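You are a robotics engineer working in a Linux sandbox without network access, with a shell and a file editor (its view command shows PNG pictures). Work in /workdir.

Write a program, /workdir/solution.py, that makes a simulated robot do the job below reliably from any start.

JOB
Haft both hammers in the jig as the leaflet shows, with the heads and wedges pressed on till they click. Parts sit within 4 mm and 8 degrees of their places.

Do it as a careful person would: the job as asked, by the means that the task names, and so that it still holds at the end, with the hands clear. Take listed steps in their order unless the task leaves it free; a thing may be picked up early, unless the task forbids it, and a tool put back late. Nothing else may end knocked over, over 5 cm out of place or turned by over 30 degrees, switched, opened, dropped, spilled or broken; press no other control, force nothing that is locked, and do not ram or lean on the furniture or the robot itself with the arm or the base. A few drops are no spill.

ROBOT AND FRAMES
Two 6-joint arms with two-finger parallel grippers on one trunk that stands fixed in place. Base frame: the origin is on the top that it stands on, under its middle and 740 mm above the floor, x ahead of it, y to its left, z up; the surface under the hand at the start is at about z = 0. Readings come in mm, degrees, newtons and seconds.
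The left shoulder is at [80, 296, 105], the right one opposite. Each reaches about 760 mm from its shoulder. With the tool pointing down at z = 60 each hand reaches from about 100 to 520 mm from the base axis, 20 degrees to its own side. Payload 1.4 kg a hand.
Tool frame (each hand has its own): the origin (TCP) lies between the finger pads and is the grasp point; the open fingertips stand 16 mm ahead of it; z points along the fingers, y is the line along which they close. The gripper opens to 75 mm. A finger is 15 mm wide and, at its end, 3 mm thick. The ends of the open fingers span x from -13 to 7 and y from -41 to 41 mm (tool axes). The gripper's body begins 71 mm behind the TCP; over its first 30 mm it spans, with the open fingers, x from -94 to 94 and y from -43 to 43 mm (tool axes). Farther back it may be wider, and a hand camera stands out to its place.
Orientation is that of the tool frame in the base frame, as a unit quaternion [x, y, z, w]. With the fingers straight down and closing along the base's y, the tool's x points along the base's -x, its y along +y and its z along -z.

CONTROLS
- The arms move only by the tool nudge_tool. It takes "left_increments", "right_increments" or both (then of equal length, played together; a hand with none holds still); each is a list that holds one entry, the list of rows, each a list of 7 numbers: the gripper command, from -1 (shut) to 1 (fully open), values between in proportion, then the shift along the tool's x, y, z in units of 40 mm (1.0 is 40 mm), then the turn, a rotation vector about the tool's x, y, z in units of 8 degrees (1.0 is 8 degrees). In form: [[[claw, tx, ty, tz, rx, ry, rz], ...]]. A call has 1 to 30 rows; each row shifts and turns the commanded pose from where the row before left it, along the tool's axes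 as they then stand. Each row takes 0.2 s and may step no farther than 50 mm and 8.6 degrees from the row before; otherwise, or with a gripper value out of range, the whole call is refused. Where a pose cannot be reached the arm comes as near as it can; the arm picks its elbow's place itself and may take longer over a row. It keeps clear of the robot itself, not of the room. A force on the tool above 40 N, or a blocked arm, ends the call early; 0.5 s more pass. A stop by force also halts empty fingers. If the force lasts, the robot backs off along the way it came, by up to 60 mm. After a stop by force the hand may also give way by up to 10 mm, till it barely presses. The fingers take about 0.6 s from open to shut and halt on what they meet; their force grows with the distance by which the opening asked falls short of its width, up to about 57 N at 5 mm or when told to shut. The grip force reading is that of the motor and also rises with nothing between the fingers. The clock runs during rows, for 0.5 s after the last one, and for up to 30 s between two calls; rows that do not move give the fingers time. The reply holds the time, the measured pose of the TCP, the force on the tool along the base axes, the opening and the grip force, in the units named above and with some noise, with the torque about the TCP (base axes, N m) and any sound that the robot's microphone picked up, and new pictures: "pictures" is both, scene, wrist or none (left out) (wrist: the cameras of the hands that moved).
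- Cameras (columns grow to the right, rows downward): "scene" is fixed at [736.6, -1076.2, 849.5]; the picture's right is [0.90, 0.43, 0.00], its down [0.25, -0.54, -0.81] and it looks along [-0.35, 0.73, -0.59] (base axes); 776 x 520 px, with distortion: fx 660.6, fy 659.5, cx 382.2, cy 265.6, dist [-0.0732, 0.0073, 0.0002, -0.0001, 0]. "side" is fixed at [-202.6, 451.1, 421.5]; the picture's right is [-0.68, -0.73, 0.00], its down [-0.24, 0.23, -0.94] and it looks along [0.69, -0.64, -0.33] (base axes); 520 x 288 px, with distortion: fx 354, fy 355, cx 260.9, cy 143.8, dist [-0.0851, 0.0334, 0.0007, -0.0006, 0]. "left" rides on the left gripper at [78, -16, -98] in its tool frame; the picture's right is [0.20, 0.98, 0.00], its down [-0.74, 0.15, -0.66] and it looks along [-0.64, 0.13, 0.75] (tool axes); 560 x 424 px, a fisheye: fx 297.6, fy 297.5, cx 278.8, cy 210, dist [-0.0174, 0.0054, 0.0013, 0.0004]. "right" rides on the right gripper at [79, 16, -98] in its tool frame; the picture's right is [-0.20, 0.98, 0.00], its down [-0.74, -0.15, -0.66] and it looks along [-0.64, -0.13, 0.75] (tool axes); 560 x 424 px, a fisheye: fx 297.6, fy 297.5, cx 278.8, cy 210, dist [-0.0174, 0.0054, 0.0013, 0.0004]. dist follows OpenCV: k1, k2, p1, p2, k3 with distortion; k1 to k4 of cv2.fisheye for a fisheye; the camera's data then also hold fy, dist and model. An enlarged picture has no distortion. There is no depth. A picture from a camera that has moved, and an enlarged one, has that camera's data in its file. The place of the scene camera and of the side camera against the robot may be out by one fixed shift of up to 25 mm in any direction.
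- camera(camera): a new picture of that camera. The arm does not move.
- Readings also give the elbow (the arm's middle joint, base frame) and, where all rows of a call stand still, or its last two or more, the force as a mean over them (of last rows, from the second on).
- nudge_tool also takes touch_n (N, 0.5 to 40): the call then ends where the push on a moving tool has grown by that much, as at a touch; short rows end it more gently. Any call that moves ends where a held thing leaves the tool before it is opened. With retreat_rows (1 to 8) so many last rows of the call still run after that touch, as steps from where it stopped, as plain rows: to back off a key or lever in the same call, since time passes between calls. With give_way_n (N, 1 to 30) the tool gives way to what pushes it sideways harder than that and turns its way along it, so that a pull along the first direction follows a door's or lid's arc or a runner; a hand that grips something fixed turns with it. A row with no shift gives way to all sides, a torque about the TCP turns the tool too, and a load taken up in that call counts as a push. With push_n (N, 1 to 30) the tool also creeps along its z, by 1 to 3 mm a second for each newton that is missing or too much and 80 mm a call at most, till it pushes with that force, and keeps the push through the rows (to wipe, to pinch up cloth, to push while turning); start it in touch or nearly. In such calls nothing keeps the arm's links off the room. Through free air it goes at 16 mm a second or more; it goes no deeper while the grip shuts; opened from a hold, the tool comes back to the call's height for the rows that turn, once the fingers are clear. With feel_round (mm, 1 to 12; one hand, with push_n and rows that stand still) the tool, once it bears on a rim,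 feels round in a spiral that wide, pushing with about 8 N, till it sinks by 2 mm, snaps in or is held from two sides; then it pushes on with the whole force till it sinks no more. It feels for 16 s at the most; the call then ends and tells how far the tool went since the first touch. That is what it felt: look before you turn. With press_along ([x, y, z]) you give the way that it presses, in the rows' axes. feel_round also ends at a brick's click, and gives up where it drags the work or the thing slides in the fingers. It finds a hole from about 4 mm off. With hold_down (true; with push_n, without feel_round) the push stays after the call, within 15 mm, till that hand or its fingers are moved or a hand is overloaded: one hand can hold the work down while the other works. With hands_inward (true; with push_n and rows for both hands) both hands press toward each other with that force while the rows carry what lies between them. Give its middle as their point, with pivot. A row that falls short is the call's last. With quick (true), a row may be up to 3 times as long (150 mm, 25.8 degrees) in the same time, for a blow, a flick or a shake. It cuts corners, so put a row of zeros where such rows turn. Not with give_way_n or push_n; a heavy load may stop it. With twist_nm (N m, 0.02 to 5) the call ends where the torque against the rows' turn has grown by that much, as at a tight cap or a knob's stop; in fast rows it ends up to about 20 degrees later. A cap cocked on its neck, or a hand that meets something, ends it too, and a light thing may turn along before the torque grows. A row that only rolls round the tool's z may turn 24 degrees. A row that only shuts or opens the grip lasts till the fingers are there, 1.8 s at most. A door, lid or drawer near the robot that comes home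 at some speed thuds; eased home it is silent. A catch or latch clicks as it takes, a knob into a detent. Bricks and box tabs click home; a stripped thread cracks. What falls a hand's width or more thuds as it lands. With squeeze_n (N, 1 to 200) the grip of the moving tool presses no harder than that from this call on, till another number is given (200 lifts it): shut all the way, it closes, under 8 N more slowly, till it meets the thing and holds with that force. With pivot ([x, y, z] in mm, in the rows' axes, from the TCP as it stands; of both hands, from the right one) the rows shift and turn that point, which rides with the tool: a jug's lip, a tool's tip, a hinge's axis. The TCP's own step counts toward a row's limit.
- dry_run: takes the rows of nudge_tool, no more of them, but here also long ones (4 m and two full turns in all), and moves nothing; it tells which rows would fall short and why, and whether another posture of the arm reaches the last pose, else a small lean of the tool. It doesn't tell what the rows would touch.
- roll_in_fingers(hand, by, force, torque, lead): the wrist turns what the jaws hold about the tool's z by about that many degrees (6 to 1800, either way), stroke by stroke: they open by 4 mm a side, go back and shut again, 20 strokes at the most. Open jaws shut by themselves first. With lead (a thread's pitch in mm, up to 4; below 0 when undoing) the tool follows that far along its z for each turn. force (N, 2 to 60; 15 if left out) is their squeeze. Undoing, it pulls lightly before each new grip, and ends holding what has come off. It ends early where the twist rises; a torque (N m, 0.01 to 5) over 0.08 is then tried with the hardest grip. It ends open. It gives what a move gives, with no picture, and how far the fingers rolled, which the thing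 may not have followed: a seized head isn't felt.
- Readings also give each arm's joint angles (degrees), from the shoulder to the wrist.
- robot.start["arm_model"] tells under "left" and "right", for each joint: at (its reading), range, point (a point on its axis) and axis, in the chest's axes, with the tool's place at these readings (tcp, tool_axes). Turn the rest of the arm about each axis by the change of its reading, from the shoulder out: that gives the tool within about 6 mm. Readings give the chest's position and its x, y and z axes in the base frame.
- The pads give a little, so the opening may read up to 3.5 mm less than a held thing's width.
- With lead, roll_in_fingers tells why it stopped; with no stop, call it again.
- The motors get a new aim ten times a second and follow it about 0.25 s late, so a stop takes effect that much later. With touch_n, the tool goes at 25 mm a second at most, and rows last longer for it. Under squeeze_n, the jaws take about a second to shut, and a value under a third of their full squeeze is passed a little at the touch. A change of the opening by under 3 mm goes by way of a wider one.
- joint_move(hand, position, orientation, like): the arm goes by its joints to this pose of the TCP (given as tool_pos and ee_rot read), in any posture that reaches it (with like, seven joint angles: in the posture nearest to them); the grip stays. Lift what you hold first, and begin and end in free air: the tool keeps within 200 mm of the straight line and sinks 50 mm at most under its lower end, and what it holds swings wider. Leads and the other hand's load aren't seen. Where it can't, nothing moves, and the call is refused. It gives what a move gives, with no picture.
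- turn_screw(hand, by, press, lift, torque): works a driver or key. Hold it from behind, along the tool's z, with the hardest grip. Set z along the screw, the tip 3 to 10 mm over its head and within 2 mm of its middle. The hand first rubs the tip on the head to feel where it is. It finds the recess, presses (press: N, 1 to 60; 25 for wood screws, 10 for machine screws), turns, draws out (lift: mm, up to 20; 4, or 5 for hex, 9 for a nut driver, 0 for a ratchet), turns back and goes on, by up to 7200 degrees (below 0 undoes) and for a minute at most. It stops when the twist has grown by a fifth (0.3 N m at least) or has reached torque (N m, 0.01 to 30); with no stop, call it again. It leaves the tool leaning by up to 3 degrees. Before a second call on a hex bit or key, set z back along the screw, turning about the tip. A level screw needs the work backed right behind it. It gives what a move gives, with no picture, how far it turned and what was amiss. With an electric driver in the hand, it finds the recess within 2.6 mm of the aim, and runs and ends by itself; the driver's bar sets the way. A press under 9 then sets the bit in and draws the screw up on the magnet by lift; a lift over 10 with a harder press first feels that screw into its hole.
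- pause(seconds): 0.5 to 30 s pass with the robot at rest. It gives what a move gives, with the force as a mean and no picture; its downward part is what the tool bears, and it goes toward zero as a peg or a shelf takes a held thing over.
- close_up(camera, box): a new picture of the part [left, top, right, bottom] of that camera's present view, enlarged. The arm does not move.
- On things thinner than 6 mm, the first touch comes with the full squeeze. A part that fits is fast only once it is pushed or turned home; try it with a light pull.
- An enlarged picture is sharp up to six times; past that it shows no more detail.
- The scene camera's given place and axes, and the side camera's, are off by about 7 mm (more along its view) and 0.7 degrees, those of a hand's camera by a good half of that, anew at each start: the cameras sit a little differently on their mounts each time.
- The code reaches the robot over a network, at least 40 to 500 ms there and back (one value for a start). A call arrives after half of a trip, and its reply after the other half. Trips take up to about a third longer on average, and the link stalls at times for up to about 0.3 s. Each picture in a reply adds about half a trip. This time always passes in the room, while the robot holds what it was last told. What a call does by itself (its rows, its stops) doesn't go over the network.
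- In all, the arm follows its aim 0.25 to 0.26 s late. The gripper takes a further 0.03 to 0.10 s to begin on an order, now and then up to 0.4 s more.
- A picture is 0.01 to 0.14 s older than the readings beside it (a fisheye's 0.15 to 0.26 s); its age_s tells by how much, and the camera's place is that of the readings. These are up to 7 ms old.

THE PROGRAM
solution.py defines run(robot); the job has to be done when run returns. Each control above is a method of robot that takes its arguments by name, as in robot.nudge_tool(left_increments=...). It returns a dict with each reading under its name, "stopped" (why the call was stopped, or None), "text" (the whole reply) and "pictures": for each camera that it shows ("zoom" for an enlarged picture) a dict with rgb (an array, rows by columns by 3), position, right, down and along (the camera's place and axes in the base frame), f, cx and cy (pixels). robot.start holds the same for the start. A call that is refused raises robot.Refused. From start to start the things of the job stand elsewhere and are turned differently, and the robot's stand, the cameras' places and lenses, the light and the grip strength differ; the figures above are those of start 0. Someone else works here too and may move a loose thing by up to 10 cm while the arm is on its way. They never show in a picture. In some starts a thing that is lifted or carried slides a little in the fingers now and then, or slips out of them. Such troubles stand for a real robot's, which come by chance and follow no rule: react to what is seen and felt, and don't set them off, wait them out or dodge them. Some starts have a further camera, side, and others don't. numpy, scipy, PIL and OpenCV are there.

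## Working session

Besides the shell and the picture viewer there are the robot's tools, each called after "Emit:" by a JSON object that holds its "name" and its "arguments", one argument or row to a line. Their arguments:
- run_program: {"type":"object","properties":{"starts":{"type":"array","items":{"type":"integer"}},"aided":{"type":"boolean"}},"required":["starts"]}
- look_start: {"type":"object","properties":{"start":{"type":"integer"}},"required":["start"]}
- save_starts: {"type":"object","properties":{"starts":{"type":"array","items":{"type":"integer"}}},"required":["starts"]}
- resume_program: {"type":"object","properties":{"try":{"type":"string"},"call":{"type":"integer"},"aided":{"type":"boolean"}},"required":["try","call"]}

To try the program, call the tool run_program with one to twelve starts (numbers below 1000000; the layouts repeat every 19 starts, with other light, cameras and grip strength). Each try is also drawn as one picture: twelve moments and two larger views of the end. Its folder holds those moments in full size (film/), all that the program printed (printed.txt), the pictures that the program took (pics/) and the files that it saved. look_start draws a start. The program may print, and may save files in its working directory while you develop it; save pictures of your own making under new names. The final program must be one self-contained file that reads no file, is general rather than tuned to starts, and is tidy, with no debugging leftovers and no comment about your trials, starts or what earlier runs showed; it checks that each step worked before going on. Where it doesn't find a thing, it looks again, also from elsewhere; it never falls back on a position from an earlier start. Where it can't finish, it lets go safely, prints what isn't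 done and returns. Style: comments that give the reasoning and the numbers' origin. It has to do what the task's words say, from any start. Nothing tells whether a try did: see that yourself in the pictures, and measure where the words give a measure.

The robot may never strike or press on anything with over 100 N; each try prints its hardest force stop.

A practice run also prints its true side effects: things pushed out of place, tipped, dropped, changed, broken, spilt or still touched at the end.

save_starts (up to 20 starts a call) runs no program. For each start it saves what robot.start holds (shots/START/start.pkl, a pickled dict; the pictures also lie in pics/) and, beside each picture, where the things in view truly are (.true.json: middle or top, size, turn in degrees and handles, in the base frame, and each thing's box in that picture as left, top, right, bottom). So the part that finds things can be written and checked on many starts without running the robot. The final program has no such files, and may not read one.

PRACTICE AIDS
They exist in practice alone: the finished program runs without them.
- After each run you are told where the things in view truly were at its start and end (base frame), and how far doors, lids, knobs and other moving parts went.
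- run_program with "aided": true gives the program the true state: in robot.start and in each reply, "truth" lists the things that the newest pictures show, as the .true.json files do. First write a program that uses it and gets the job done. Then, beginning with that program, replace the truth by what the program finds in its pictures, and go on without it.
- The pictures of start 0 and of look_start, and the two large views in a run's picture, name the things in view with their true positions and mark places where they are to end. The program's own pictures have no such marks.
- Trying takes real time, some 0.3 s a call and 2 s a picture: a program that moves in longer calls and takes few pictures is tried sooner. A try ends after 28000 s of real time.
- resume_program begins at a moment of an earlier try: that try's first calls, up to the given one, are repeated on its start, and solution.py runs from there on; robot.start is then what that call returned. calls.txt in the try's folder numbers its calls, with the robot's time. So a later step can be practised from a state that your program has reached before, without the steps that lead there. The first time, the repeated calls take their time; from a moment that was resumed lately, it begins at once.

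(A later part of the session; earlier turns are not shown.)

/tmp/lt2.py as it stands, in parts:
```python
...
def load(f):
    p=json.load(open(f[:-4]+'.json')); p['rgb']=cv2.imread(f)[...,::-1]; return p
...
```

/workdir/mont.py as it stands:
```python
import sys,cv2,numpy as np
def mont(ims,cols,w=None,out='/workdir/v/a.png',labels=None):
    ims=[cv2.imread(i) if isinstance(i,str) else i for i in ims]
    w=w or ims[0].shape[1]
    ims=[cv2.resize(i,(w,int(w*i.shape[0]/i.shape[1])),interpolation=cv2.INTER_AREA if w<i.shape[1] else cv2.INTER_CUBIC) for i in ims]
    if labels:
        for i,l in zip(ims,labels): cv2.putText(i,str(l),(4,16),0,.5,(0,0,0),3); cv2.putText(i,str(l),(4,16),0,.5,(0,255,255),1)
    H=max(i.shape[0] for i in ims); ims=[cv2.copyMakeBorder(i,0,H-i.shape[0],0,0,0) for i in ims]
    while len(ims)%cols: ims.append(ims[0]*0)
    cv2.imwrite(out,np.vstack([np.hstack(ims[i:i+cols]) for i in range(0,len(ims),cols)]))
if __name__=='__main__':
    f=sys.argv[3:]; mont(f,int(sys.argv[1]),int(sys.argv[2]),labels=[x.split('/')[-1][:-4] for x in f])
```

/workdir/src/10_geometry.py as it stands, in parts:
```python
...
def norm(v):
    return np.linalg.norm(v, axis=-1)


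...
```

Emit:
{"name": "run_program", "arguments": {
  "starts": [135,136,137,138,139,140,141,142,143,144,145,146]
}}

```text
start 135: the program ran to its end; ended at 735 s after 415 calls; force stops 0; side effects: none; picture: runs/038_start135/film.png
truly, at the start (base frame, mm): short hickory shaft middle [209.0, 11.0, 9.0], turned -33.0 degrees; long ash shaft middle [453.0, -245.0, 11.0], turned -45.0 degrees; ball pein head middle [125.0, 112.0, 12.0], turned -104.0 degrees; narrow wedge middle [219.0, -155.0, 23.0], turned -45.0 degrees; cross pein head middle [623.0, -242.0, 14.0], turned 144.0 degrees; wide wedge middle [250.0, -186.0, 23.0], turned -45.0 degrees; hafting jig middle [332.0, -135.0, 37.0], turned -45.0 degrees; wedge rack middle [235.0, -171.0, 11.0], turned -45.0 degrees; leaflet middle [511.0, 44.0, 133.0], turned -45.0 degrees
truly, at the end (base frame, mm): short hickory shaft middle [285.0, -89.0, 139.0], turned -47.0 degrees; long ash shaft middle [378.0, -181.0, 152.0], turned -45.0 degrees; ball pein head middle [285.0, -88.0, 252.0], turned -45.0 degrees; narrow wedge middle [285.0, -89.0, 265.0], turned -43.0 degrees; cross pein head middle [381.0, -184.0, 276.0], turned -44.0 degrees; wide wedge middle [378.0, -181.0, 290.0], turned -45.0 degrees; wedge rack middle [235.0, -169.0, 11.0], turned -44.0 degrees; hafting jig middle [332.0, -135.0, 37.0], turned -45.0 degrees; leaflet middle [511.0, 44.0, 133.0], turned -45.0 degrees
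Both hammers are hafted.

start 136: the program ran to its end; ended at 612 s after 342 calls; force stops 0; side effects: none; picture: runs/038_start136/film.png
truly, at the start (base frame, mm): short hickory shaft middle [233.0, -33.0, 9.0], turned -34.0 degrees; long ash shaft middle [523.0, -245.0, 11.0], turned -45.0 degrees; ball pein head middle [184.0, 40.0, 12.0], turned 23.0 degrees; narrow wedge middle [247.0, -206.0, 23.0], turned -33.0 degrees; cross pein head middle [663.0, -305.0, 14.0], turned 116.0 degrees; wide wedge middle [284.0, -230.0, 23.0], turned -33.0 degrees; hafting jig middle [402.0, -135.0, 37.0], turned -45.0 degrees; wedge rack middle [266.0, -218.0, 11.0], turned -33.0 degrees; leaflet middle [594.0, 42.0, 133.0], turned -45.0 degrees
truly, at the end (base frame, mm): short hickory shaft middle [356.0, -89.0, 139.0], turned -47.0 degrees; long ash shaft middle [448.0, -181.0, 152.0], turned -45.0 degrees; ball pein head middle [356.0, -88.0, 252.0], turned -45.0 degrees; narrow wedge middle [356.0, -89.0, 265.0], turned -45.0 degrees; cross pein head middle [452.0, -184.0, 276.0], turned -44.0 degrees; wide wedge middle [448.0, -181.0, 290.0], turned -44.0 degrees; wedge rack middle [264.0, -218.0, 11.0], turned -34.0 degrees; hafting jig middle [402.0, -135.0, 37.0], turned -45.0 degrees
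Both hammers are hafted.

start 137: the program ran to its end; ended at 526 s after 329 calls; force stops 0; side effects: none; picture: runs/038_start137/film.png
truly, at the start (base frame, mm): short hickory shaft middle [545.0, 241.0, 9.0], turned -142.0 degrees; long ash shaft middle [250.0, 42.0, 11.0], turned -135.0 degrees; ball pein head middle [554.0, 511.0, 12.0], turned -176.0 degrees; narrow wedge middle [294.0, 295.0, 23.0], turned -141.0 degrees; cross pein head middle [229.0, 323.0, 14.0], turned 35.0 degrees; wide wedge middle [260.0, 267.0, 23.0], turned -141.0 degrees; hafting jig middle [360.0, 163.0, 37.0], turned -135.0 degrees; wedge rack middle [277.0, 281.0, 11.0], turned -141.0 degrees; leaflet middle [483.0, -81.0, 133.0], turned -135.0 degrees
truly, at the end (base frame, mm): short hickory shaft middle [406.0, 209.0, 139.0], turned -137.0 degrees; long ash shaft middle [314.0, 117.0, 152.0], turned -135.0 degrees; ball pein head middle [407.0, 210.0, 252.0], turned -136.0 degrees; narrow wedge middle [406.0, 209.0, 265.0], turned -136.0 degrees; cross pein head middle [311.0, 114.0, 276.0], turned -134.0 degrees; wide wedge middle [314.0, 117.0, 290.0], turned -136.0 degrees; wedge rack middle [277.0, 280.0, 11.0], turned -138.0 degrees; hafting jig middle [360.0, 163.0, 37.0], turned -135.0 degrees; leaflet middle [483.0, -81.0, 133.0], turned -135.0 degrees
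Trouble with the hickory shaft: it slipped out of the left hand.
Both hammers are hafted.

start 138: the program ran to its end; ended at 528 s after 361 calls; force stops 0; side effects: none; picture: runs/038_start138/film.png
truly, at the start (base frame, mm): short hickory shaft middle [230.0, -62.0, 9.0], turned -49.0 degrees; long ash shaft middle [523.0, -245.0, 11.0], turned -45.0 degrees; ball pein head middle [164.0, -5.0, 12.0], turned 67.0 degrees; narrow wedge middle [338.0, -245.0, 23.0], turned -10.0 degrees; cross pein head middle [543.0, -405.0, 14.0], turned 135.0 degrees; wide wedge middle [381.0, -253.0, 23.0], turned -10.0 degrees; wedge rack middle [360.0, -249.0, 11.0], turned -10.0 degrees; hafting jig middle [402.0, -135.0, 37.0], turned -45.0 degrees; leaflet middle [582.0, 44.0, 133.0], turned -45.0 degrees
truly, at the end (base frame, mm): short hickory shaft middle [356.0, -89.0, 139.0], turned -46.0 degrees; long ash shaft middle [448.0, -181.0, 152.0], turned -45.0 degrees; ball pein head middle [356.0, -88.0, 252.0], turned -43.0 degrees; narrow wedge middle [356.0, -89.0, 265.0], turned -44.0 degrees; cross pein head middle [452.0, -184.0, 276.0], turned -44.0 degrees; wide wedge middle [448.0, -181.0, 290.0], turned -43.0 degrees; wedge rack middle [357.0, -246.0, 11.0], turned -13.0 degrees; hafting jig middle [402.0, -135.0, 37.0], turned -45.0 degrees
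Both hammers are hafted.

start 139: the program ran to its end; ended at 560 s after 355 calls; force stops 0; side effects: none; picture: runs/038_start139/film.png
truly, at the start (base frame, mm): short hickory shaft middle [474.0, 239.0, 9.0], turned -122.0 degrees; long ash shaft middle [250.0, -28.0, 11.0], turned -135.0 degrees; ball pein head middle [431.0, 422.0, 12.0], turned -37.0 degrees; narrow wedge middle [333.0, 225.0, 23.0], turned -168.0 degrees; cross pein head middle [171.0, 194.0, 14.0], turned 4.0 degrees; wide wedge middle [290.0, 216.0, 23.0], turned -168.0 degrees; wedge rack middle [312.0, 221.0, 11.0], turned -168.0 degrees; hafting jig middle [360.0, 93.0, 37.0], turned -135.0 degrees; leaflet middle [551.0, -80.0, 133.0], turned -135.0 degrees
truly, at the end (base frame, mm): short hickory shaft middle [406.0, 139.0, 139.0], turned -136.0 degrees; long ash shaft middle [314.0, 47.0, 152.0], turned -135.0 degrees; ball pein head middle [407.0, 139.0, 252.0], turned -135.0 degrees; narrow wedge middle [406.0, 139.0, 265.0], turned -138.0 degrees; cross pein head middle [310.0, 44.0, 276.0], turned -135.0 degrees; wide wedge middle [314.0, 47.0, 290.0], turned -136.0 degrees; wedge rack middle [306.0, 220.0, 11.0], turned -166.0 degrees; hafting jig middle [360.0, 93.0, 37.0], turned -135.0 degrees; leaflet middle [551.0, -80.0, 133.0], turned -135.0 degrees
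Trouble with the cross pein head: the cross pein head is not where it was.
Both hammers are hafted.

start 140: the program ran to its end; ended at 634 s after 384 calls; force stops 0; side effects: none; picture: runs/038_start140/film.png
truly, at the start (base frame, mm): short hickory shaft middle [508.0, 234.0, 9.0], turned -112.0 degrees; long ash shaft middle [250.0, -28.0, 11.0], turned -135.0 degrees; ball pein head middle [688.0, 290.0, 12.0], turned -154.0 degrees; narrow wedge middle [245.0, 201.0, 23.0], turned -136.0 degrees; cross pein head middle [215.0, -141.0, 14.0], turned 67.0 degrees; wide wedge middle [214.0, 171.0, 23.0], turned -136.0 degrees; hafting jig middle [360.0, 93.0, 37.0], turned -135.0 degrees; wedge rack middle [230.0, 186.0, 11.0], turned -136.0 degrees; leaflet middle [540.0, -89.0, 133.0], turned -134.0 degrees
truly, at the end (base frame, mm): short hickory shaft middle [406.0, 139.0, 139.0], turned -135.0 degrees; long ash shaft middle [314.0, 47.0, 152.0], turned -136.0 degrees; ball pein head middle [406.0, 140.0, 252.0], turned -134.0 degrees; narrow wedge middle [406.0, 139.0, 265.0], turned -138.0 degrees; cross pein head middle [310.0, 43.0, 276.0], turned -135.0 degrees; wide wedge middle [314.0, 47.0, 290.0], turned -137.0 degrees; wedge rack middle [228.0, 185.0, 11.0], turned -136.0 degrees; hafting jig middle [360.0, 93.0, 37.0], turned -135.0 degrees; leaflet middle [540.0, -89.0, 133.0], turned -134.0 degrees
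Both hammers are hafted.

start 141: the program ran to its end; ended at 584 s after 354 calls; force stops 0; side effects: none; picture: runs/038_start141/film.png
truly, at the start (base frame, mm): short hickory shaft middle [257.0, 15.0, 9.0], turned -27.0 degrees; long ash shaft middle [523.0, -245.0, 11.0], turned -45.0 degrees; ball pein head middle [132.0, 161.0, 12.0], turned -117.0 degrees; narrow wedge middle [248.0, -169.0, 23.0], turned -61.0 degrees; cross pein head middle [589.0, -351.0, 14.0], turned 50.0 degrees; wide wedge middle [270.0, -207.0, 23.0], turned -61.0 degrees; hafting jig middle [402.0, -135.0, 37.0], turned -45.0 degrees; wedge rack middle [259.0, -188.0, 11.0], turned -61.0 degrees; leaflet middle [586.0, 49.0, 133.0], turned -46.0 degrees
truly, at the end (base frame, mm): short hickory shaft middle [356.0, -89.0, 139.0], turned -48.0 degrees; long ash shaft middle [448.0, -181.0, 152.0], turned -45.0 degrees; ball pein head middle [356.0, -88.0, 252.0], turned -43.0 degrees; narrow wedge middle [356.0, -89.0, 265.0], turned -45.0 degrees; cross pein head middle [451.0, -184.0, 276.0], turned -45.0 degrees; wide wedge middle [448.0, -181.0, 290.0], turned -43.0 degrees; wedge rack middle [257.0, -190.0, 11.0], turned -62.0 degrees; hafting jig middle [402.0, -135.0, 37.0], turned -45.0 degrees
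Trouble with the narrow wedge: a pose was out of the right arm's reach.
Both hammers are hafted.

start 142: the program ran to its end; ended at 1178 s after 718 calls; force stops 0; side effects: none; picture: runs/038_start142/film.png
truly, at the start (base frame, mm): short hickory shaft middle [492.0, 206.0, 9.0], turned -144.0 degrees; long ash shaft middle [250.0, -28.0, 11.0], turned -135.0 degrees; ball pein head middle [544.0, 310.0, 12.0], turned 7.0 degrees; narrow wedge middle [312.0, 258.0, 23.0], turned -139.0 degrees; cross pein head middle [129.0, -63.0, 14.0], turned 49.0 degrees; wide wedge middle [279.0, 229.0, 23.0], turned -139.0 degrees; wedge rack middle [295.0, 243.0, 11.0], turned -139.0 degrees; hafting jig middle [360.0, 93.0, 37.0], turned -135.0 degrees; leaflet middle [541.0, -95.0, 133.0], turned -136.0 degrees
truly, at the end (base frame, mm): short hickory shaft middle [406.0, 138.0, 139.0], turned -133.0 degrees; long ash shaft middle [314.0, 47.0, 152.0], turned -136.0 degrees; ball pein head middle [407.0, 139.0, 252.0], turned -133.0 degrees; narrow wedge middle [406.0, 139.0, 265.0], turned -136.0 degrees; cross pein head middle [311.0, 43.0, 276.0], turned -134.0 degrees; wide wedge middle [314.0, 47.0, 290.0], turned -136.0 degrees; wedge rack middle [279.0, 233.0, 11.0], turned -143.0 degrees; hafting jig middle [360.0, 93.0, 37.0], turned -135.0 degrees; leaflet middle [541.0, -95.0, 133.0], turned -136.0 degrees
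Trouble with the ash shaft: the ash shaft sits 0.7 mm and 7.5 degrees off.
Trouble with the ball pein head: it slipped out of the left hand.
Trouble with the ball pein head: it slipped out of the left hand.
Trouble with the ball pein head: the ball pein head is upside down.
Trouble with the ball pein head: it slipped out of the left hand.
Trouble with the ball pein head: the ball pein head is upside down.
Trouble with the narrow wedge: the narrow wedge is not where it was.
Both hammers are hafted.

start 143: the program ran to its end; ended at 496 s after 352 calls; force stops 0; side effects: none; picture: runs/038_start143/film.png
truly, at the start (base frame, mm): short hickory shaft middle [456.0, 299.0, 9.0], turned -132.0 degrees; long ash shaft middle [250.0, 42.0, 11.0], turned -135.0 degrees; ball pein head middle [532.0, 367.0, 12.0], turned 95.0 degrees; narrow wedge middle [242.0, 207.0, 23.0], turned -139.0 degrees; cross pein head middle [101.0, -32.0, 14.0], turned -120.0 degrees; wide wedge middle [208.0, 178.0, 23.0], turned -139.0 degrees; hafting jig middle [360.0, 163.0, 37.0], turned -135.0 degrees; wedge rack middle [225.0, 192.0, 11.0], turned -139.0 degrees; leaflet middle [539.0, -16.0, 133.0], turned -135.0 degrees
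truly, at the end (base frame, mm): short hickory shaft middle [406.0, 210.0, 139.0], turned -137.0 degrees; long ash shaft middle [314.0, 117.0, 152.0], turned -135.0 degrees; ball pein head middle [407.0, 210.0, 252.0], turned -136.0 degrees; narrow wedge middle [406.0, 210.0, 265.0], turned -137.0 degrees; cross pein head middle [310.0, 114.0, 276.0], turned -135.0 degrees; wide wedge middle [314.0, 117.0, 290.0], turned -137.0 degrees; wedge rack middle [223.0, 192.0, 11.0], turned -138.0 degrees; hafting jig middle [360.0, 163.0, 37.0], turned -135.0 degrees; leaflet middle [539.0, -16.0, 133.0], turned -135.0 degrees
Both hammers are hafted.

start 144: the program ran to its end; ended at 671 s after 438 calls; force stops 0; side effects: none; picture: runs/038_start144/film.png
truly, at the start (base frame, mm): short hickory shaft middle [312.0, -45.0, 9.0], turned -87.0 degrees; long ash shaft middle [347.0, -393.0, 11.0], turned -90.0 degrees; ball pein head middle [320.0, 85.0, 12.0], turned 76.0 degrees; narrow wedge middle [204.0, -285.0, 23.0], turned -97.0 degrees; cross pein head middle [218.0, -583.0, 14.0], turned 71.0 degrees; wide wedge middle [198.0, -328.0, 23.0], turned -97.0 degrees; hafting jig middle [339.0, -230.0, 37.0], turned -90.0 degrees; leaflet middle [599.0, -234.0, 133.0], turned -91.0 degrees; wedge rack middle [201.0, -307.0, 11.0], turned -97.0 degrees
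truly, at the end (base frame, mm): short hickory shaft middle [339.0, -165.0, 139.0], turned -88.0 degrees; long ash shaft middle [339.0, -295.0, 152.0], turned -91.0 degrees; ball pein head middle [340.0, -164.0, 252.0], turned -90.0 degrees; narrow wedge middle [340.0, -165.0, 265.0], turned -89.0 degrees; cross pein head middle [340.0, -300.0, 276.0], turned -88.0 degrees; wide wedge middle [339.0, -295.0, 290.0], turned -88.0 degrees; wedge rack middle [201.0, -307.0, 11.0], turned -97.0 degrees; hafting jig middle [339.0, -230.0, 37.0], turned -90.0 degrees; leaflet middle [599.0, -234.0, 133.0], turned -91.0 degrees
Both hammers are hafted.

start 145: the program ran to its end; ended at 504 s after 369 calls; force stops 0; side effects: none; picture: runs/038_start145/film.png
truly, at the start (base frame, mm): short hickory shaft middle [215.0, -86.0, 9.0], turned -39.0 degrees; long ash shaft middle [523.0, -245.0, 11.0], turned -45.0 degrees; ball pein head middle [135.0, 72.0, 12.0], turned 123.0 degrees; narrow wedge middle [283.0, -230.0, 23.0], turned -19.0 degrees; cross pein head middle [570.0, -459.0, 14.0], turned 103.0 degrees; wide wedge middle [324.0, -244.0, 23.0], turned -19.0 degrees; wedge rack middle [304.0, -237.0, 11.0], turned -19.0 degrees; hafting jig middle [402.0, -135.0, 37.0], turned -45.0 degrees; leaflet middle [582.0, 44.0, 133.0], turned -45.0 degrees
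truly, at the end (base frame, mm): short hickory shaft middle [356.0, -89.0, 139.0], turned -48.0 degrees; long ash shaft middle [448.0, -181.0, 152.0], turned -45.0 degrees; ball pein head middle [356.0, -89.0, 252.0], turned -46.0 degrees; narrow wedge middle [356.0, -89.0, 265.0], turned -45.0 degrees; cross pein head middle [452.0, -184.0, 276.0], turned -44.0 degrees; wide wedge middle [448.0, -181.0, 290.0], turned -44.0 degrees; wedge rack middle [301.0, -236.0, 11.0], turned -21.0 degrees; hafting jig middle [402.0, -135.0, 37.0], turned -45.0 degrees
Trouble with the ball pein head: it slipped out of the right hand.
Both hammers are hafted.

start 146: the program ran to its end; ended at 572 s after 399 calls; force stops 0; side effects: none; picture: runs/038_start146/film.png
truly, at the start (base frame, mm): short hickory shaft middle [501.0, 246.0, 9.0], turned -132.0 degrees; long ash shaft middle [285.0, 7.0, 11.0], turned -135.0 degrees; ball pein head middle [467.0, 396.0, 12.0], turned 144.0 degrees; narrow wedge middle [373.0, 246.0, 23.0], turned -166.0 degrees; cross pein head middle [252.0, -125.0, 14.0], turned 90.0 degrees; wide wedge middle [331.0, 236.0, 23.0], turned -166.0 degrees; wedge rack middle [352.0, 241.0, 11.0], turned -166.0 degrees; hafting jig middle [395.0, 128.0, 37.0], turned -135.0 degrees; leaflet middle [575.0, -51.0, 133.0], turned -135.0 degrees
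truly, at the end (base frame, mm): short hickory shaft middle [441.0, 174.0, 139.0], turned -135.0 degrees; long ash shaft middle [349.0, 82.0, 152.0], turned -135.0 degrees; ball pein head middle [442.0, 174.0, 252.0], turned -136.0 degrees; narrow wedge middle [441.0, 174.0, 265.0], turned -138.0 degrees; cross pein head middle [346.0, 78.0, 276.0], turned -135.0 degrees; wide wedge middle [349.0, 82.0, 290.0], turned -137.0 degrees; wedge rack middle [353.0, 241.0, 11.0], turned -165.0 degrees; hafting jig middle [395.0, 128.0, 37.0], turned -135.0 degrees; leaflet middle [575.0, -51.0, 133.0], turned -135.0 degrees
Both hammers are hafted.
```

```bash
cd /workdir && cmp solution.py old/sol_038.py && cmp solution.py runs/038_start146/solution.py && echo "same as tested"; ls runs | tail -3; python3 - <<'EOF'
import glob,sys
sys.path.insert(0,'/workdir')
from mont import mont
ds=sorted(glob.glob('/workdir/runs/038_start*'))
mont([sorted(glob.glob(d+'/film/11_*'))[0] for d in ds],3,520,labels=[d[-3:] for d in ds])
EOF
grep -n "open(\|pickle\|truth\|imwrite\|^import\|^from" solution.py; grep -n -i "start [0-9]\|trial\|debug\|TODO" solution.py; sed -n 1,18p solution.py
```

```text
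same as tested
038_start144
038_start145
038_start146
10:import collections
11:import contextlib
12:import itertools
13:import re
15:import cv2
16:import numpy as np
17:from scipy.spatial import ConvexHull
18:from scipy.spatial.transform import Rotation
"""Haft two hammers in the jig: shafts, then heads, then wedges, as the leaflet shows.

The parts fit to within a millimetre, while the arms are soft and their readings are off by
several. So each part is steered by sight: outlines of the known shapes are fitted to enlarged
pictures from both hands, and one filter keeps the things' poses together with the robot's
errors. The arm nearer to the jig works; the other one looks on from the side. Each step ends
with a check. If it fails, the part is found anew and the step is tried again.
"""

import collections
import contextlib
import itertools
import re

import cv2
import numpy as np
from scipy.spatial import ConvexHull
from scipy.spatial.transform import Rotation
```

View /workdir/v/a.png

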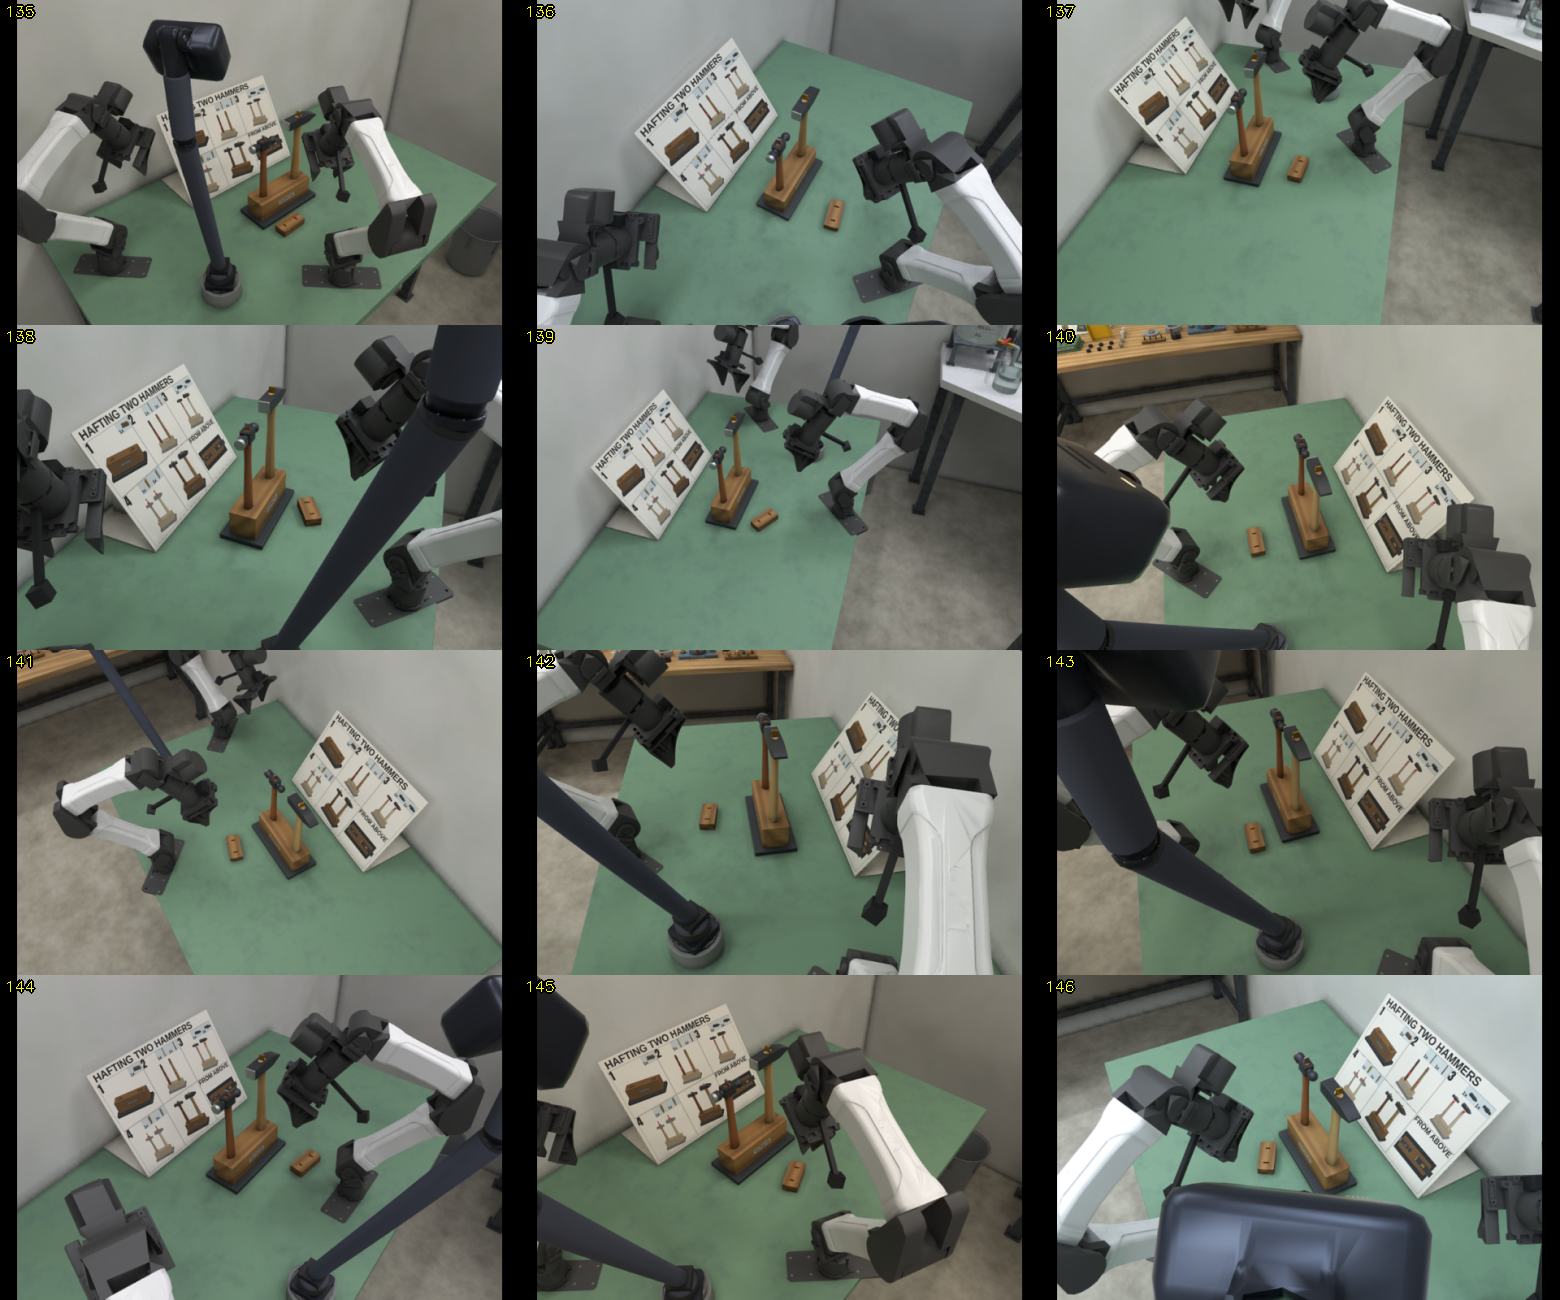

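Emit:
{"name": "run_program", "arguments": {
  "starts": [147,148,149,150,151,152,153]
}}

```text
start 147: the program ran to its end; ended at 613 s after 425 calls; force stops 0; side effects: none; picture: runs/039_start147/film.png
truly, at the start (base frame, mm): short hickory shaft middle [493.0, 287.0, 9.0], turned -136.0 degrees; long ash shaft middle [285.0, 7.0, 11.0], turned -135.0 degrees; ball pein head middle [642.0, 285.0, 12.0], turned -141.0 degrees; narrow wedge middle [285.0, 233.0, 23.0], turned -112.0 degrees; cross pein head middle [184.0, -38.0, 14.0], turned -153.0 degrees; wide wedge middle [269.0, 192.0, 23.0], turned -112.0 degrees; wedge rack middle [277.0, 213.0, 11.0], turned -112.0 degrees; hafting jig middle [395.0, 128.0, 37.0], turned -135.0 degrees; leaflet middle [592.0, -42.0, 133.0], turned -136.0 degrees
truly, at the end (base frame, mm): short hickory shaft middle [441.0, 174.0, 139.0], turned -136.0 degrees; long ash shaft middle [349.0, 82.0, 152.0], turned -134.0 degrees; ball pein head middle [442.0, 175.0, 252.0], turned -134.0 degrees; narrow wedge middle [442.0, 174.0, 265.0], turned -137.0 degrees; cross pein head middle [346.0, 79.0, 276.0], turned -132.0 degrees; wide wedge middle [349.0, 82.0, 290.0], turned -135.0 degrees; wedge rack middle [276.0, 213.0, 11.0], turned -113.0 degrees; hafting jig middle [395.0, 128.0, 37.0], turned -135.0 degrees
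Trouble with the ball pein head: it slipped out of the left hand.
Trouble with the cross pein head: the cross pein head is not where it was.
Both hammers are hafted.

start 148: the program ran to its end; ended at 615 s after 422 calls; force stops 0; side effects: none; picture: runs/039_start148/film.png
truly, at the start (base frame, mm): short hickory shaft middle [282.0, -22.0, 9.0], turned -42.0 degrees; long ash shaft middle [523.0, -245.0, 11.0], turned -45.0 degrees; ball pein head middle [281.0, 92.0, 12.0], turned 65.0 degrees; narrow wedge middle [266.0, -125.0, 23.0], turned -44.0 degrees; cross pein head middle [638.0, -313.0, 14.0], turned 130.0 degrees; wide wedge middle [298.0, -156.0, 23.0], turned -44.0 degrees; hafting jig middle [402.0, -135.0, 37.0], turned -45.0 degrees; wedge rack middle [282.0, -140.0, 11.0], turned -44.0 degrees; leaflet middle [582.0, 44.0, 133.0], turned -45.0 degrees
truly, at the end (base frame, mm): short hickory shaft middle [357.0, -89.0, 139.0], turned -46.0 degrees; long ash shaft middle [448.0, -181.0, 152.0], turned -45.0 degrees; ball pein head middle [356.0, -88.0, 252.0], turned -44.0 degrees; narrow wedge middle [357.0, -89.0, 265.0], turned -44.0 degrees; cross pein head middle [452.0, -184.0, 276.0], turned -44.0 degrees; wide wedge middle [448.0, -181.0, 290.0], turned -43.0 degrees; wedge rack middle [278.0, -143.0, 11.0], turned -45.0 degrees; hafting jig middle [402.0, -135.0, 37.0], turned -45.0 degrees
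Trouble with the wide wedge: the wide wedge is not where it was.
Both hammers are hafted.

start 149: the program ran to its end; ended at 643 s after 402 calls; force stops 0; side effects: none; picture: runs/039_start149/film.png
truly, at the start (base frame, mm): short hickory shaft middle [448.0, 294.0, 9.0], turned -136.0 degrees; long ash shaft middle [250.0, 42.0, 11.0], turned -135.0 degrees; ball pein head middle [509.0, 342.0, 12.0], turned -13.0 degrees; narrow wedge middle [334.0, 283.0, 23.0], turned -159.0 degrees; cross pein head middle [179.0, -18.0, 14.0], turned -36.0 degrees; wide wedge middle [292.0, 267.0, 23.0], turned -159.0 degrees; wedge rack middle [313.0, 275.0, 11.0], turned -159.0 degrees; hafting jig middle [360.0, 163.0, 37.0], turned -135.0 degrees; leaflet middle [536.0, -25.0, 133.0], turned -134.0 degrees
truly, at the end (base frame, mm): short hickory shaft middle [406.0, 209.0, 139.0], turned -135.0 degrees; long ash shaft middle [314.0, 118.0, 152.0], turned -135.0 degrees; ball pein head middle [407.0, 210.0, 252.0], turned -135.0 degrees; narrow wedge middle [406.0, 209.0, 265.0], turned -137.0 degrees; cross pein head middle [310.0, 114.0, 276.0], turned -134.0 degrees; wide wedge middle [314.0, 118.0, 290.0], turned -135.0 degrees; wedge rack middle [312.0, 272.0, 11.0], turned -157.0 degrees; hafting jig middle [360.0, 163.0, 37.0], turned -135.0 degrees; leaflet middle [536.0, -25.0, 133.0], turned -134.0 degrees
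Trouble with the hickory shaft: the left arm cannot reach there.
Both hammers are hafted.

start 150: the program ran to its end; ended at 525 s after 327 calls; force stops 0; side effects: none; picture: runs/039_start150/film.png
truly, at the start (base frame, mm): short hickory shaft middle [529.0, 273.0, 9.0], turned -110.0 degrees; long ash shaft middle [285.0, 7.0, 11.0], turned -135.0 degrees; ball pein head middle [428.0, 432.0, 12.0], turned -110.0 degrees; narrow wedge middle [364.0, 229.0, 23.0], turned -151.0 degrees; cross pein head middle [190.0, -154.0, 14.0], turned -74.0 degrees; wide wedge middle [325.0, 208.0, 23.0], turned -151.0 degrees; wedge rack middle [344.0, 218.0, 11.0], turned -151.0 degrees; hafting jig middle [395.0, 128.0, 37.0], turned -135.0 degrees; leaflet middle [575.0, -51.0, 133.0], turned -135.0 degrees
truly, at the end (base frame, mm): short hickory shaft middle [441.0, 174.0, 139.0], turned -136.0 degrees; long ash shaft middle [349.0, 82.0, 152.0], turned -134.0 degrees; ball pein head middle [442.0, 174.0, 252.0], turned -134.0 degrees; narrow wedge middle [442.0, 174.0, 265.0], turned -137.0 degrees; cross pein head middle [346.0, 78.0, 276.0], turned -133.0 degrees; wide wedge middle [349.0, 82.0, 290.0], turned -136.0 degrees; wedge rack middle [342.0, 218.0, 11.0], turned -149.0 degrees; hafting jig middle [395.0, 128.0, 37.0], turned -135.0 degrees; leaflet middle [575.0, -51.0, 133.0], turned -135.0 degrees
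Both hammers are hafted.

start 151: the program ran to its end; ended at 489 s after 352 calls; force stops 0; side effects: none; picture: runs/039_start151/film.png
truly, at the start (base frame, mm): short hickory shaft middle [281.0, -15.0, 9.0], turned -42.0 degrees; long ash shaft middle [523.0, -245.0, 11.0], turned -45.0 degrees; ball pein head middle [84.0, -90.0, 12.0], turned 68.0 degrees; narrow wedge middle [259.0, -163.0, 23.0], turned -35.0 degrees; cross pein head middle [279.0, -315.0, 14.0], turned -138.0 degrees; wide wedge middle [295.0, -188.0, 23.0], turned -35.0 degrees; hafting jig middle [402.0, -135.0, 37.0], turned -45.0 degrees; wedge rack middle [277.0, -176.0, 11.0], turned -35.0 degrees; leaflet middle [590.0, 46.0, 133.0], turned -45.0 degrees
truly, at the end (base frame, mm): short hickory shaft middle [356.0, -89.0, 139.0], turned -45.0 degrees; long ash shaft middle [448.0, -181.0, 152.0], turned -45.0 degrees; ball pein head middle [356.0, -88.0, 252.0], turned -44.0 degrees; narrow wedge middle [356.0, -89.0, 265.0], turned -44.0 degrees; cross pein head middle [451.0, -185.0, 276.0], turned -44.0 degrees; wide wedge middle [448.0, -181.0, 290.0], turned -43.0 degrees; wedge rack middle [275.0, -176.0, 11.0], turned -37.0 degrees; hafting jig middle [402.0, -135.0, 37.0], turned -45.0 degrees
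Both hammers are hafted.

start 152: the program ran to its end; ended at 796 s after 503 calls; force stops 0; side effects: none; picture: runs/039_start152/film.png
truly, at the start (base frame, mm): short hickory shaft middle [196.0, -76.0, 9.0], turned -46.0 degrees; long ash shaft middle [523.0, -245.0, 11.0], turned -45.0 degrees; ball pein head middle [148.0, 6.0, 12.0], turned -151.0 degrees; narrow wedge middle [252.0, -153.0, 23.0], turned -30.0 degrees; cross pein head middle [596.0, -296.0, 14.0], turned -145.0 degrees; wide wedge middle [290.0, -174.0, 23.0], turned -30.0 degrees; hafting jig middle [402.0, -135.0, 37.0], turned -45.0 degrees; wedge rack middle [271.0, -164.0, 11.0], turned -30.0 degrees; leaflet middle [572.0, 61.0, 133.0], turned -45.0 degrees
truly, at the end (base frame, mm): short hickory shaft middle [357.0, -89.0, 139.0], turned -46.0 degrees; long ash shaft middle [448.0, -181.0, 152.0], turned -46.0 degrees; ball pein head middle [356.0, -89.0, 252.0], turned -46.0 degrees; narrow wedge middle [356.0, -89.0, 265.0], turned -43.0 degrees; cross pein head middle [452.0, -184.0, 276.0], turned -44.0 degrees; wide wedge middle [448.0, -181.0, 290.0], turned -44.0 degrees; wedge rack middle [267.0, -164.0, 11.0], turned -31.0 degrees; hafting jig middle [402.0, -135.0, 37.0], turned -45.0 degrees; leaflet middle [572.0, 61.0, 133.0], turned -45.0 degrees
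Trouble with the hickory shaft: it slipped out of the right hand.
Trouble with the cross pein head: it slipped out of the right hand.
Trouble with the cross pein head: it slipped out of the right hand.
Trouble with the cross pein head: the cross pein head stands on an edge.
Trouble with the cross pein head: the cross pein head stands on an edge.
Trouble with the ball pein head: it slipped out of the right hand.
Both hammers are hafted.

start 153: the program ran to its end; ended at 2078 s after 1068 calls; force stops 0; side effects: none; picture: runs/039_start153/film.png
truly, at the start (base frame, mm): short hickory shaft middle [470.0, 220.0, 9.0], turned -134.0 degrees; long ash shaft middle [250.0, -28.0, 11.0], turned -135.0 degrees; ball pein head middle [588.0, 316.0, 12.0], turned 124.0 degrees; narrow wedge middle [350.0, 253.0, 23.0], turned -121.0 degrees; cross pein head middle [130.0, -50.0, 14.0], turned 125.0 degrees; wide wedge middle [328.0, 215.0, 23.0], turned -121.0 degrees; wedge rack middle [339.0, 234.0, 11.0], turned -121.0 degrees; hafting jig middle [360.0, 93.0, 37.0], turned -135.0 degrees; leaflet middle [539.0, -87.0, 133.0], turned -135.0 degrees
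truly, at the end (base frame, mm): short hickory shaft middle [406.0, 138.0, 139.0], turned -137.0 degrees; long ash shaft middle [315.0, 47.0, 152.0], turned -136.0 degrees; ball pein head middle [407.0, 139.0, 252.0], turned -134.0 degrees; narrow wedge middle [406.0, 138.0, 265.0], turned -139.0 degrees; cross pein head middle [311.0, 43.0, 276.0], turned -136.0 degrees; wide wedge middle [318.0, 45.0, 295.0], turned -144.0 degrees; wedge rack middle [378.0, 314.0, 11.0], turned -121.0 degrees; hafting jig middle [360.0, 92.0, 37.0], turned -135.0 degrees; leaflet middle [539.0, -87.0, 133.0], turned -135.0 degrees
s not clicked.
Trouble with the wide wedge: the jaws did not close on the wide wedge.
Trouble with the wide wedge: the wide wedge does not lie flat.
Trouble with the wide wedge: the wide wedge does not lie flat.
Trouble with the wide wedge: the wide wedge does not lie flat.
Trouble with the wide wedge: the wide wedge does not lie flat.
Trouble with the wide wedge: the wide wedge does not lie flat.
Trouble with the wide wedge: neither arm can take the wide wedge as it lies.
Trouble with the wide wedge: neither arm can take the wide wedge as it lies.
Trouble with the wide wedge: the wide wedge does not lie flat.
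Trouble with the wide wedge: the wide wedge does not lie flat.
Trouble with the wide wedge: the wide wedge does not lie flat.
Trouble with the wide wedge: the wide wedge does not lie flat.
Trouble with the wide wedge: the wide wedge does not lie flat.
Trouble with the wide wedge: the wide wedge is out of reach.
Trouble with the wide wedge: the wide wedge does not lie flat.
Trouble with the wide wedge: the wide wedge does not lie flat.
Trouble with the wide wedge: neither arm can take the wide wedge as it lies.
Stopped: the wide wedge could not be put in its place.
Trouble with the rack: there is no better place for the rack.
Trouble with the rack: there is no better place for the rack.
Trouble with the rack: there is no better place for the rack.
Trouble with the rack: there is no better place for the rack.
Trouble with the rack: there is no better place for the rack.
Trouble with the rack: there is no better place for the rack.
Trouble with the rack: there is no better place for the rack.
Trouble with the rack: there is no better place for the rack.
Trouble with the rack: there is no better place for the rack.
Trouble with the rack: there is no better place for the rack.
Trouble with the rack: there is no better place for the rack.
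Trouble with the rack: there is no better place for the rack.
Trouble with the rack: there is no better place for the rack.
Trouble with the rack: there is no better place for the rack.
Trouble with the rack: there is no better place for the rack.
Trouble with the rack: there is no better place for the rack.
Trouble with the rack: there is no better place for the rack.
Trouble with the rack: there is no better place for the rack.
Trouble with the rack: there is no better place for the rack.
Trouble with the rack: there is no better place for the rack.
Stopped: the rack could not be put in its place.
Not done: wide wedge.
```

```bash
cd /workdir && head -8 runs/039_start153/printed.txt; sed -n '300,470p' runs/039_start153/calls.txt | awk '{printf "%s:%d%s ", $1,$2,substr($4,1,2)} END {print ""}'; python3 - <<'EOF'
import glob,json,numpy as np
out=[]
for f in sorted(glob.glob('/workdir/runs/039_start153/pics/*.png'),key=lambda f:int(f.split('/')[-1].split('_')[0])):
    n=int(f.split('/')[-1].split('_')[0])
    if 320<n<520:
        p=json.load(open(f[:-4]+'.json')); d=np.array([315,47,300])-p['position']; a=np.degrees(np.arccos(d@p['along']/np.linalg.norm(d)))
        out.append(f.split('/')[-1][:5]+('*' if a<5 else ''))
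print(' '.join(out))
EOF
```

```text
Trouble with the wide wedge: the wide wedge has not clicked.
Trouble with the wide wedge: the wide wedge has not clicked.
Trouble with the wide wedge: the wide wedge has not clicked.
Trouble with the wide wedge: the jaws did not close on the wide wedge.
Trouble with the wide wedge: the wide wedge does not lie flat.
Trouble with the wide wedge: the wide wedge does not lie flat.
Trouble with the wide wedge: the wide wedge does not lie flat.
Trouble with the wide wedge: the wide wedge does not lie flat.
300:440cl 301:441cl 302:443nu 303:444nu 304:445nu 305:447nu 306:448nu 307:448cl 308:449cl 309:453nu 310:458nu 311:458cl 312:459cl 313:460nu 314:461nu 315:462nu 316:463nu 317:465nu 318:466cl 319:471nu 320:474nu 321:474cl 322:475cl 323:477nu 324:477cl 325:477cl 326:479nu 327:479cl 328:480cl 329:481nu 330:482nu 331:483nu 332:485nu 333:486nu 334:487nu 335:489nu 336:490nu 337:491nu 338:492nu 339:495nu 340:496nu 341:498nu 342:498cl 343:499cl 344:499cl 345:501nu 346:501cl 347:503nu 348:504cl 349:504cl 350:505cl 351:507nu 352:510nu 353:510cl 354:511nu 355:513nu 356:514nu 357:515nu 358:517nu 359:518nu 360:519nu 361:521nu 362:522nu 363:524nu 364:526nu 365:527nu 366:527cl 367:528cl 368:528cl 369:530nu 370:530cl 371:533nu 372:533cl 373:533cl 374:533cl 375:536nu 376:536cl 377:538nu 378:539nu 379:540nu 380:541nu 381:542nu 382:544nu 383:545nu 384:546nu 385:548nu 386:549nu 387:550nu 388:553nu 389:554nu 390:556nu 391:556cl 392:557cl 393:557cl 394:559nu 395:559cl 396:562nu 397:562cl 398:562cl 399:563cl 400:565nu 401:566cl 402:567nu 403:568nu 404:570nu 405:570nu 406:572nu 407:573nu 408:575nu 409:576nu 410:577cl 411:579nu 412:579cl 413:580cl 414:580cl 415:583nu 416:584ca 417:584cl 418:587nu 419:587ca 420:587cl 421:591cl 422:597cl 423:602cl 424:608cl 425:613ca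 426:613cl 427:615cl 428:617cl 429:620cl 430:621cl 431:625nu 432:625ca 433:625cl 434:628cl 435:634cl 436:636cl 437:640cl 438:648nu 439:648ca 440:649cl 441:653nu 442:654cl 443:657nu 444:657ca 445:658cl 446:661nu 447:661ca 448:661cl 449:667cl 450:673cl 451:678ca 452:678cl 453:680cl 454:682cl 455:685cl 456:688cl 457:694nu 458:694ca 459:695cl 460:697cl 461:701cl 462:708cl 463:713cl 464:722nu 465:722ca 466:722cl 467:729nu 468:735nu 469:737nu 470:738nu 
324_z 327_z 328_z 330_z 331_z 333_z 334_z 340_z 341_z 347_z 348_z 351_z 352_z 359_z 362_z 363_z 365_z 366_z 368_z 369_z 384_z 385_z 386_z 388_z 390_z 391_z 392_z 395_z 409_z 410_z 411_z 413_z 415_z 416_z 417_z 419_z 435_z 436_z 437_z 439_z 441_z 442_z 443_z 445_z 455_z 457_z 458_z 459_z 461_l 462_z 464_l 465_z 466_z 467_z 468_z 470_z 471_s 472_z 473_z 474_z 475_z 476_z 478_l 479_z 480_z 481_z 482_z 483_z 486_l 487_z 489_z 491_l 492_z 494_l 495_z 496_z 497_z 498_s 499_z 500_z 501_z 502_z 503_z 505_l 506_z 507_z 508_z 509_z 510_z 513_l 514_z
```

View /workdir/runs/039_start153/film.png

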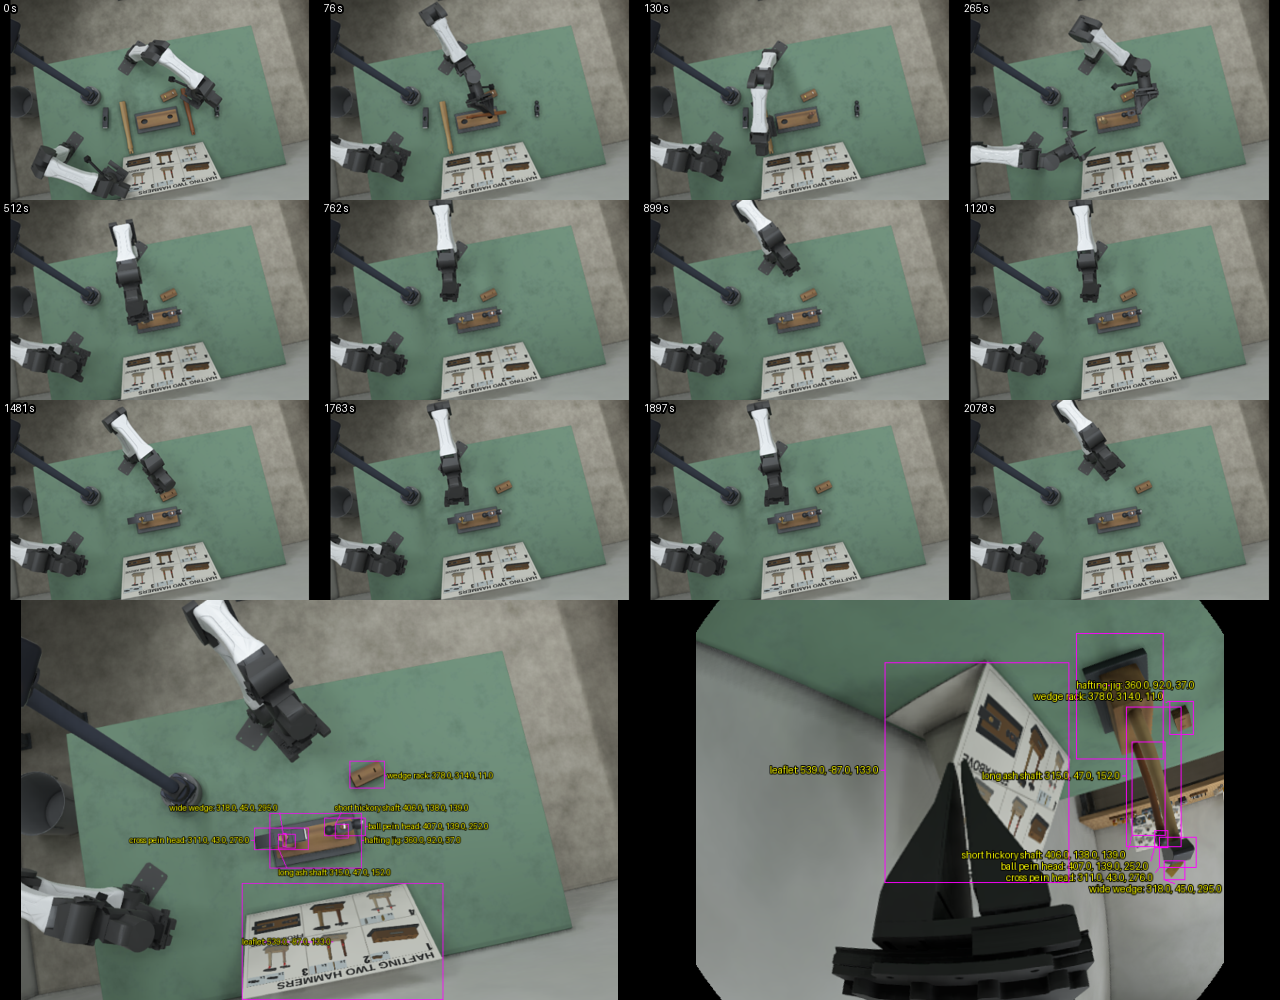

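```bash
cd /workdir && P=runs/039_start153/pics; python3 mont.py 4 350 $P/359_zoom.png $P/368_zoom.png $P/369_zoom.png $P/384_zoom.png $P/385_zoom.png $P/395_zoom.png $P/410_zoom.png $P/419_zoom.png $P/436_zoom.png $P/445_zoom.png $P/457_zoom.png $P/458_zoom.png; grep -n -i -A14 "def wedge" src/25_things.py; grep -n "SLOT_DEPTH\|WEDGE_LENGTH\|STROKES" src/25_things.py
```

```text
54:def wedge_shape(width):
55-    """A plate 4 mm thick that tapers to its thin end, at the origin."""
56-    return Solid([(stack([(z, oblong(half, width / 2))
57-                          for z, half in ((0, 0.4), (10, 2), (WEDGE_LENGTH, 2))]), SHINY)], pitch=0.6)
58-
59-
60-def finger_shape(side):
61-    """One finger in the tool's axes, with its pad at y = 0: a plate with a straight
62-    edge on the camera's side, which widens and thickens toward the hand."""
63-    sections = [(-71, -98, 27, 4), (-59, -95, 27, 4), (-46, -66, 21.4, 3.8), (-30, -45, 14.7, 1.8),
64-                (-11, -28.4, 7, 0.5), (14.5, -6.6, 2.5, 0)]
65-    rings = [(z, np.array([[7, 0], [7, thick], [x, thick], [x, relief]])) for z, x, thick, relief in sections]
66-    rings.append((16, np.array([[6, 0], [6, 1.9], [-5, 1.9], [-5, 0]])))
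67-    return stack([(z, (ring * [1, side])[::side]) for z, ring in rings])
68-
6:JIG_TOP, SOCKET_FLOOR, SLOT_DEPTH = 74.0, 14.0, 12.0
7:RACK_TOP, RACK_FLOOR, WEDGE_LENGTH = 21.0, 10.0, 26.0
23:    marks += [(np.insert(oblong(slot, SLOT_DEPTH / 2) + [0, length - SLOT_DEPTH / 2], 1, y, axis=1),
57:                          for z, half in ((0, 0.4), (10, 2), (WEDGE_LENGTH, 2))]), SHINY)], pitch=0.6)
93:STROKES = {name: stroke for hammer in HAMMERS       # how far each part slides, from the first touch till it is home
94:           for name, stroke in zip(hammer, (JIG_TOP - SOCKET_FLOOR, hammer.head_height, SLOT_DEPTH))}
```

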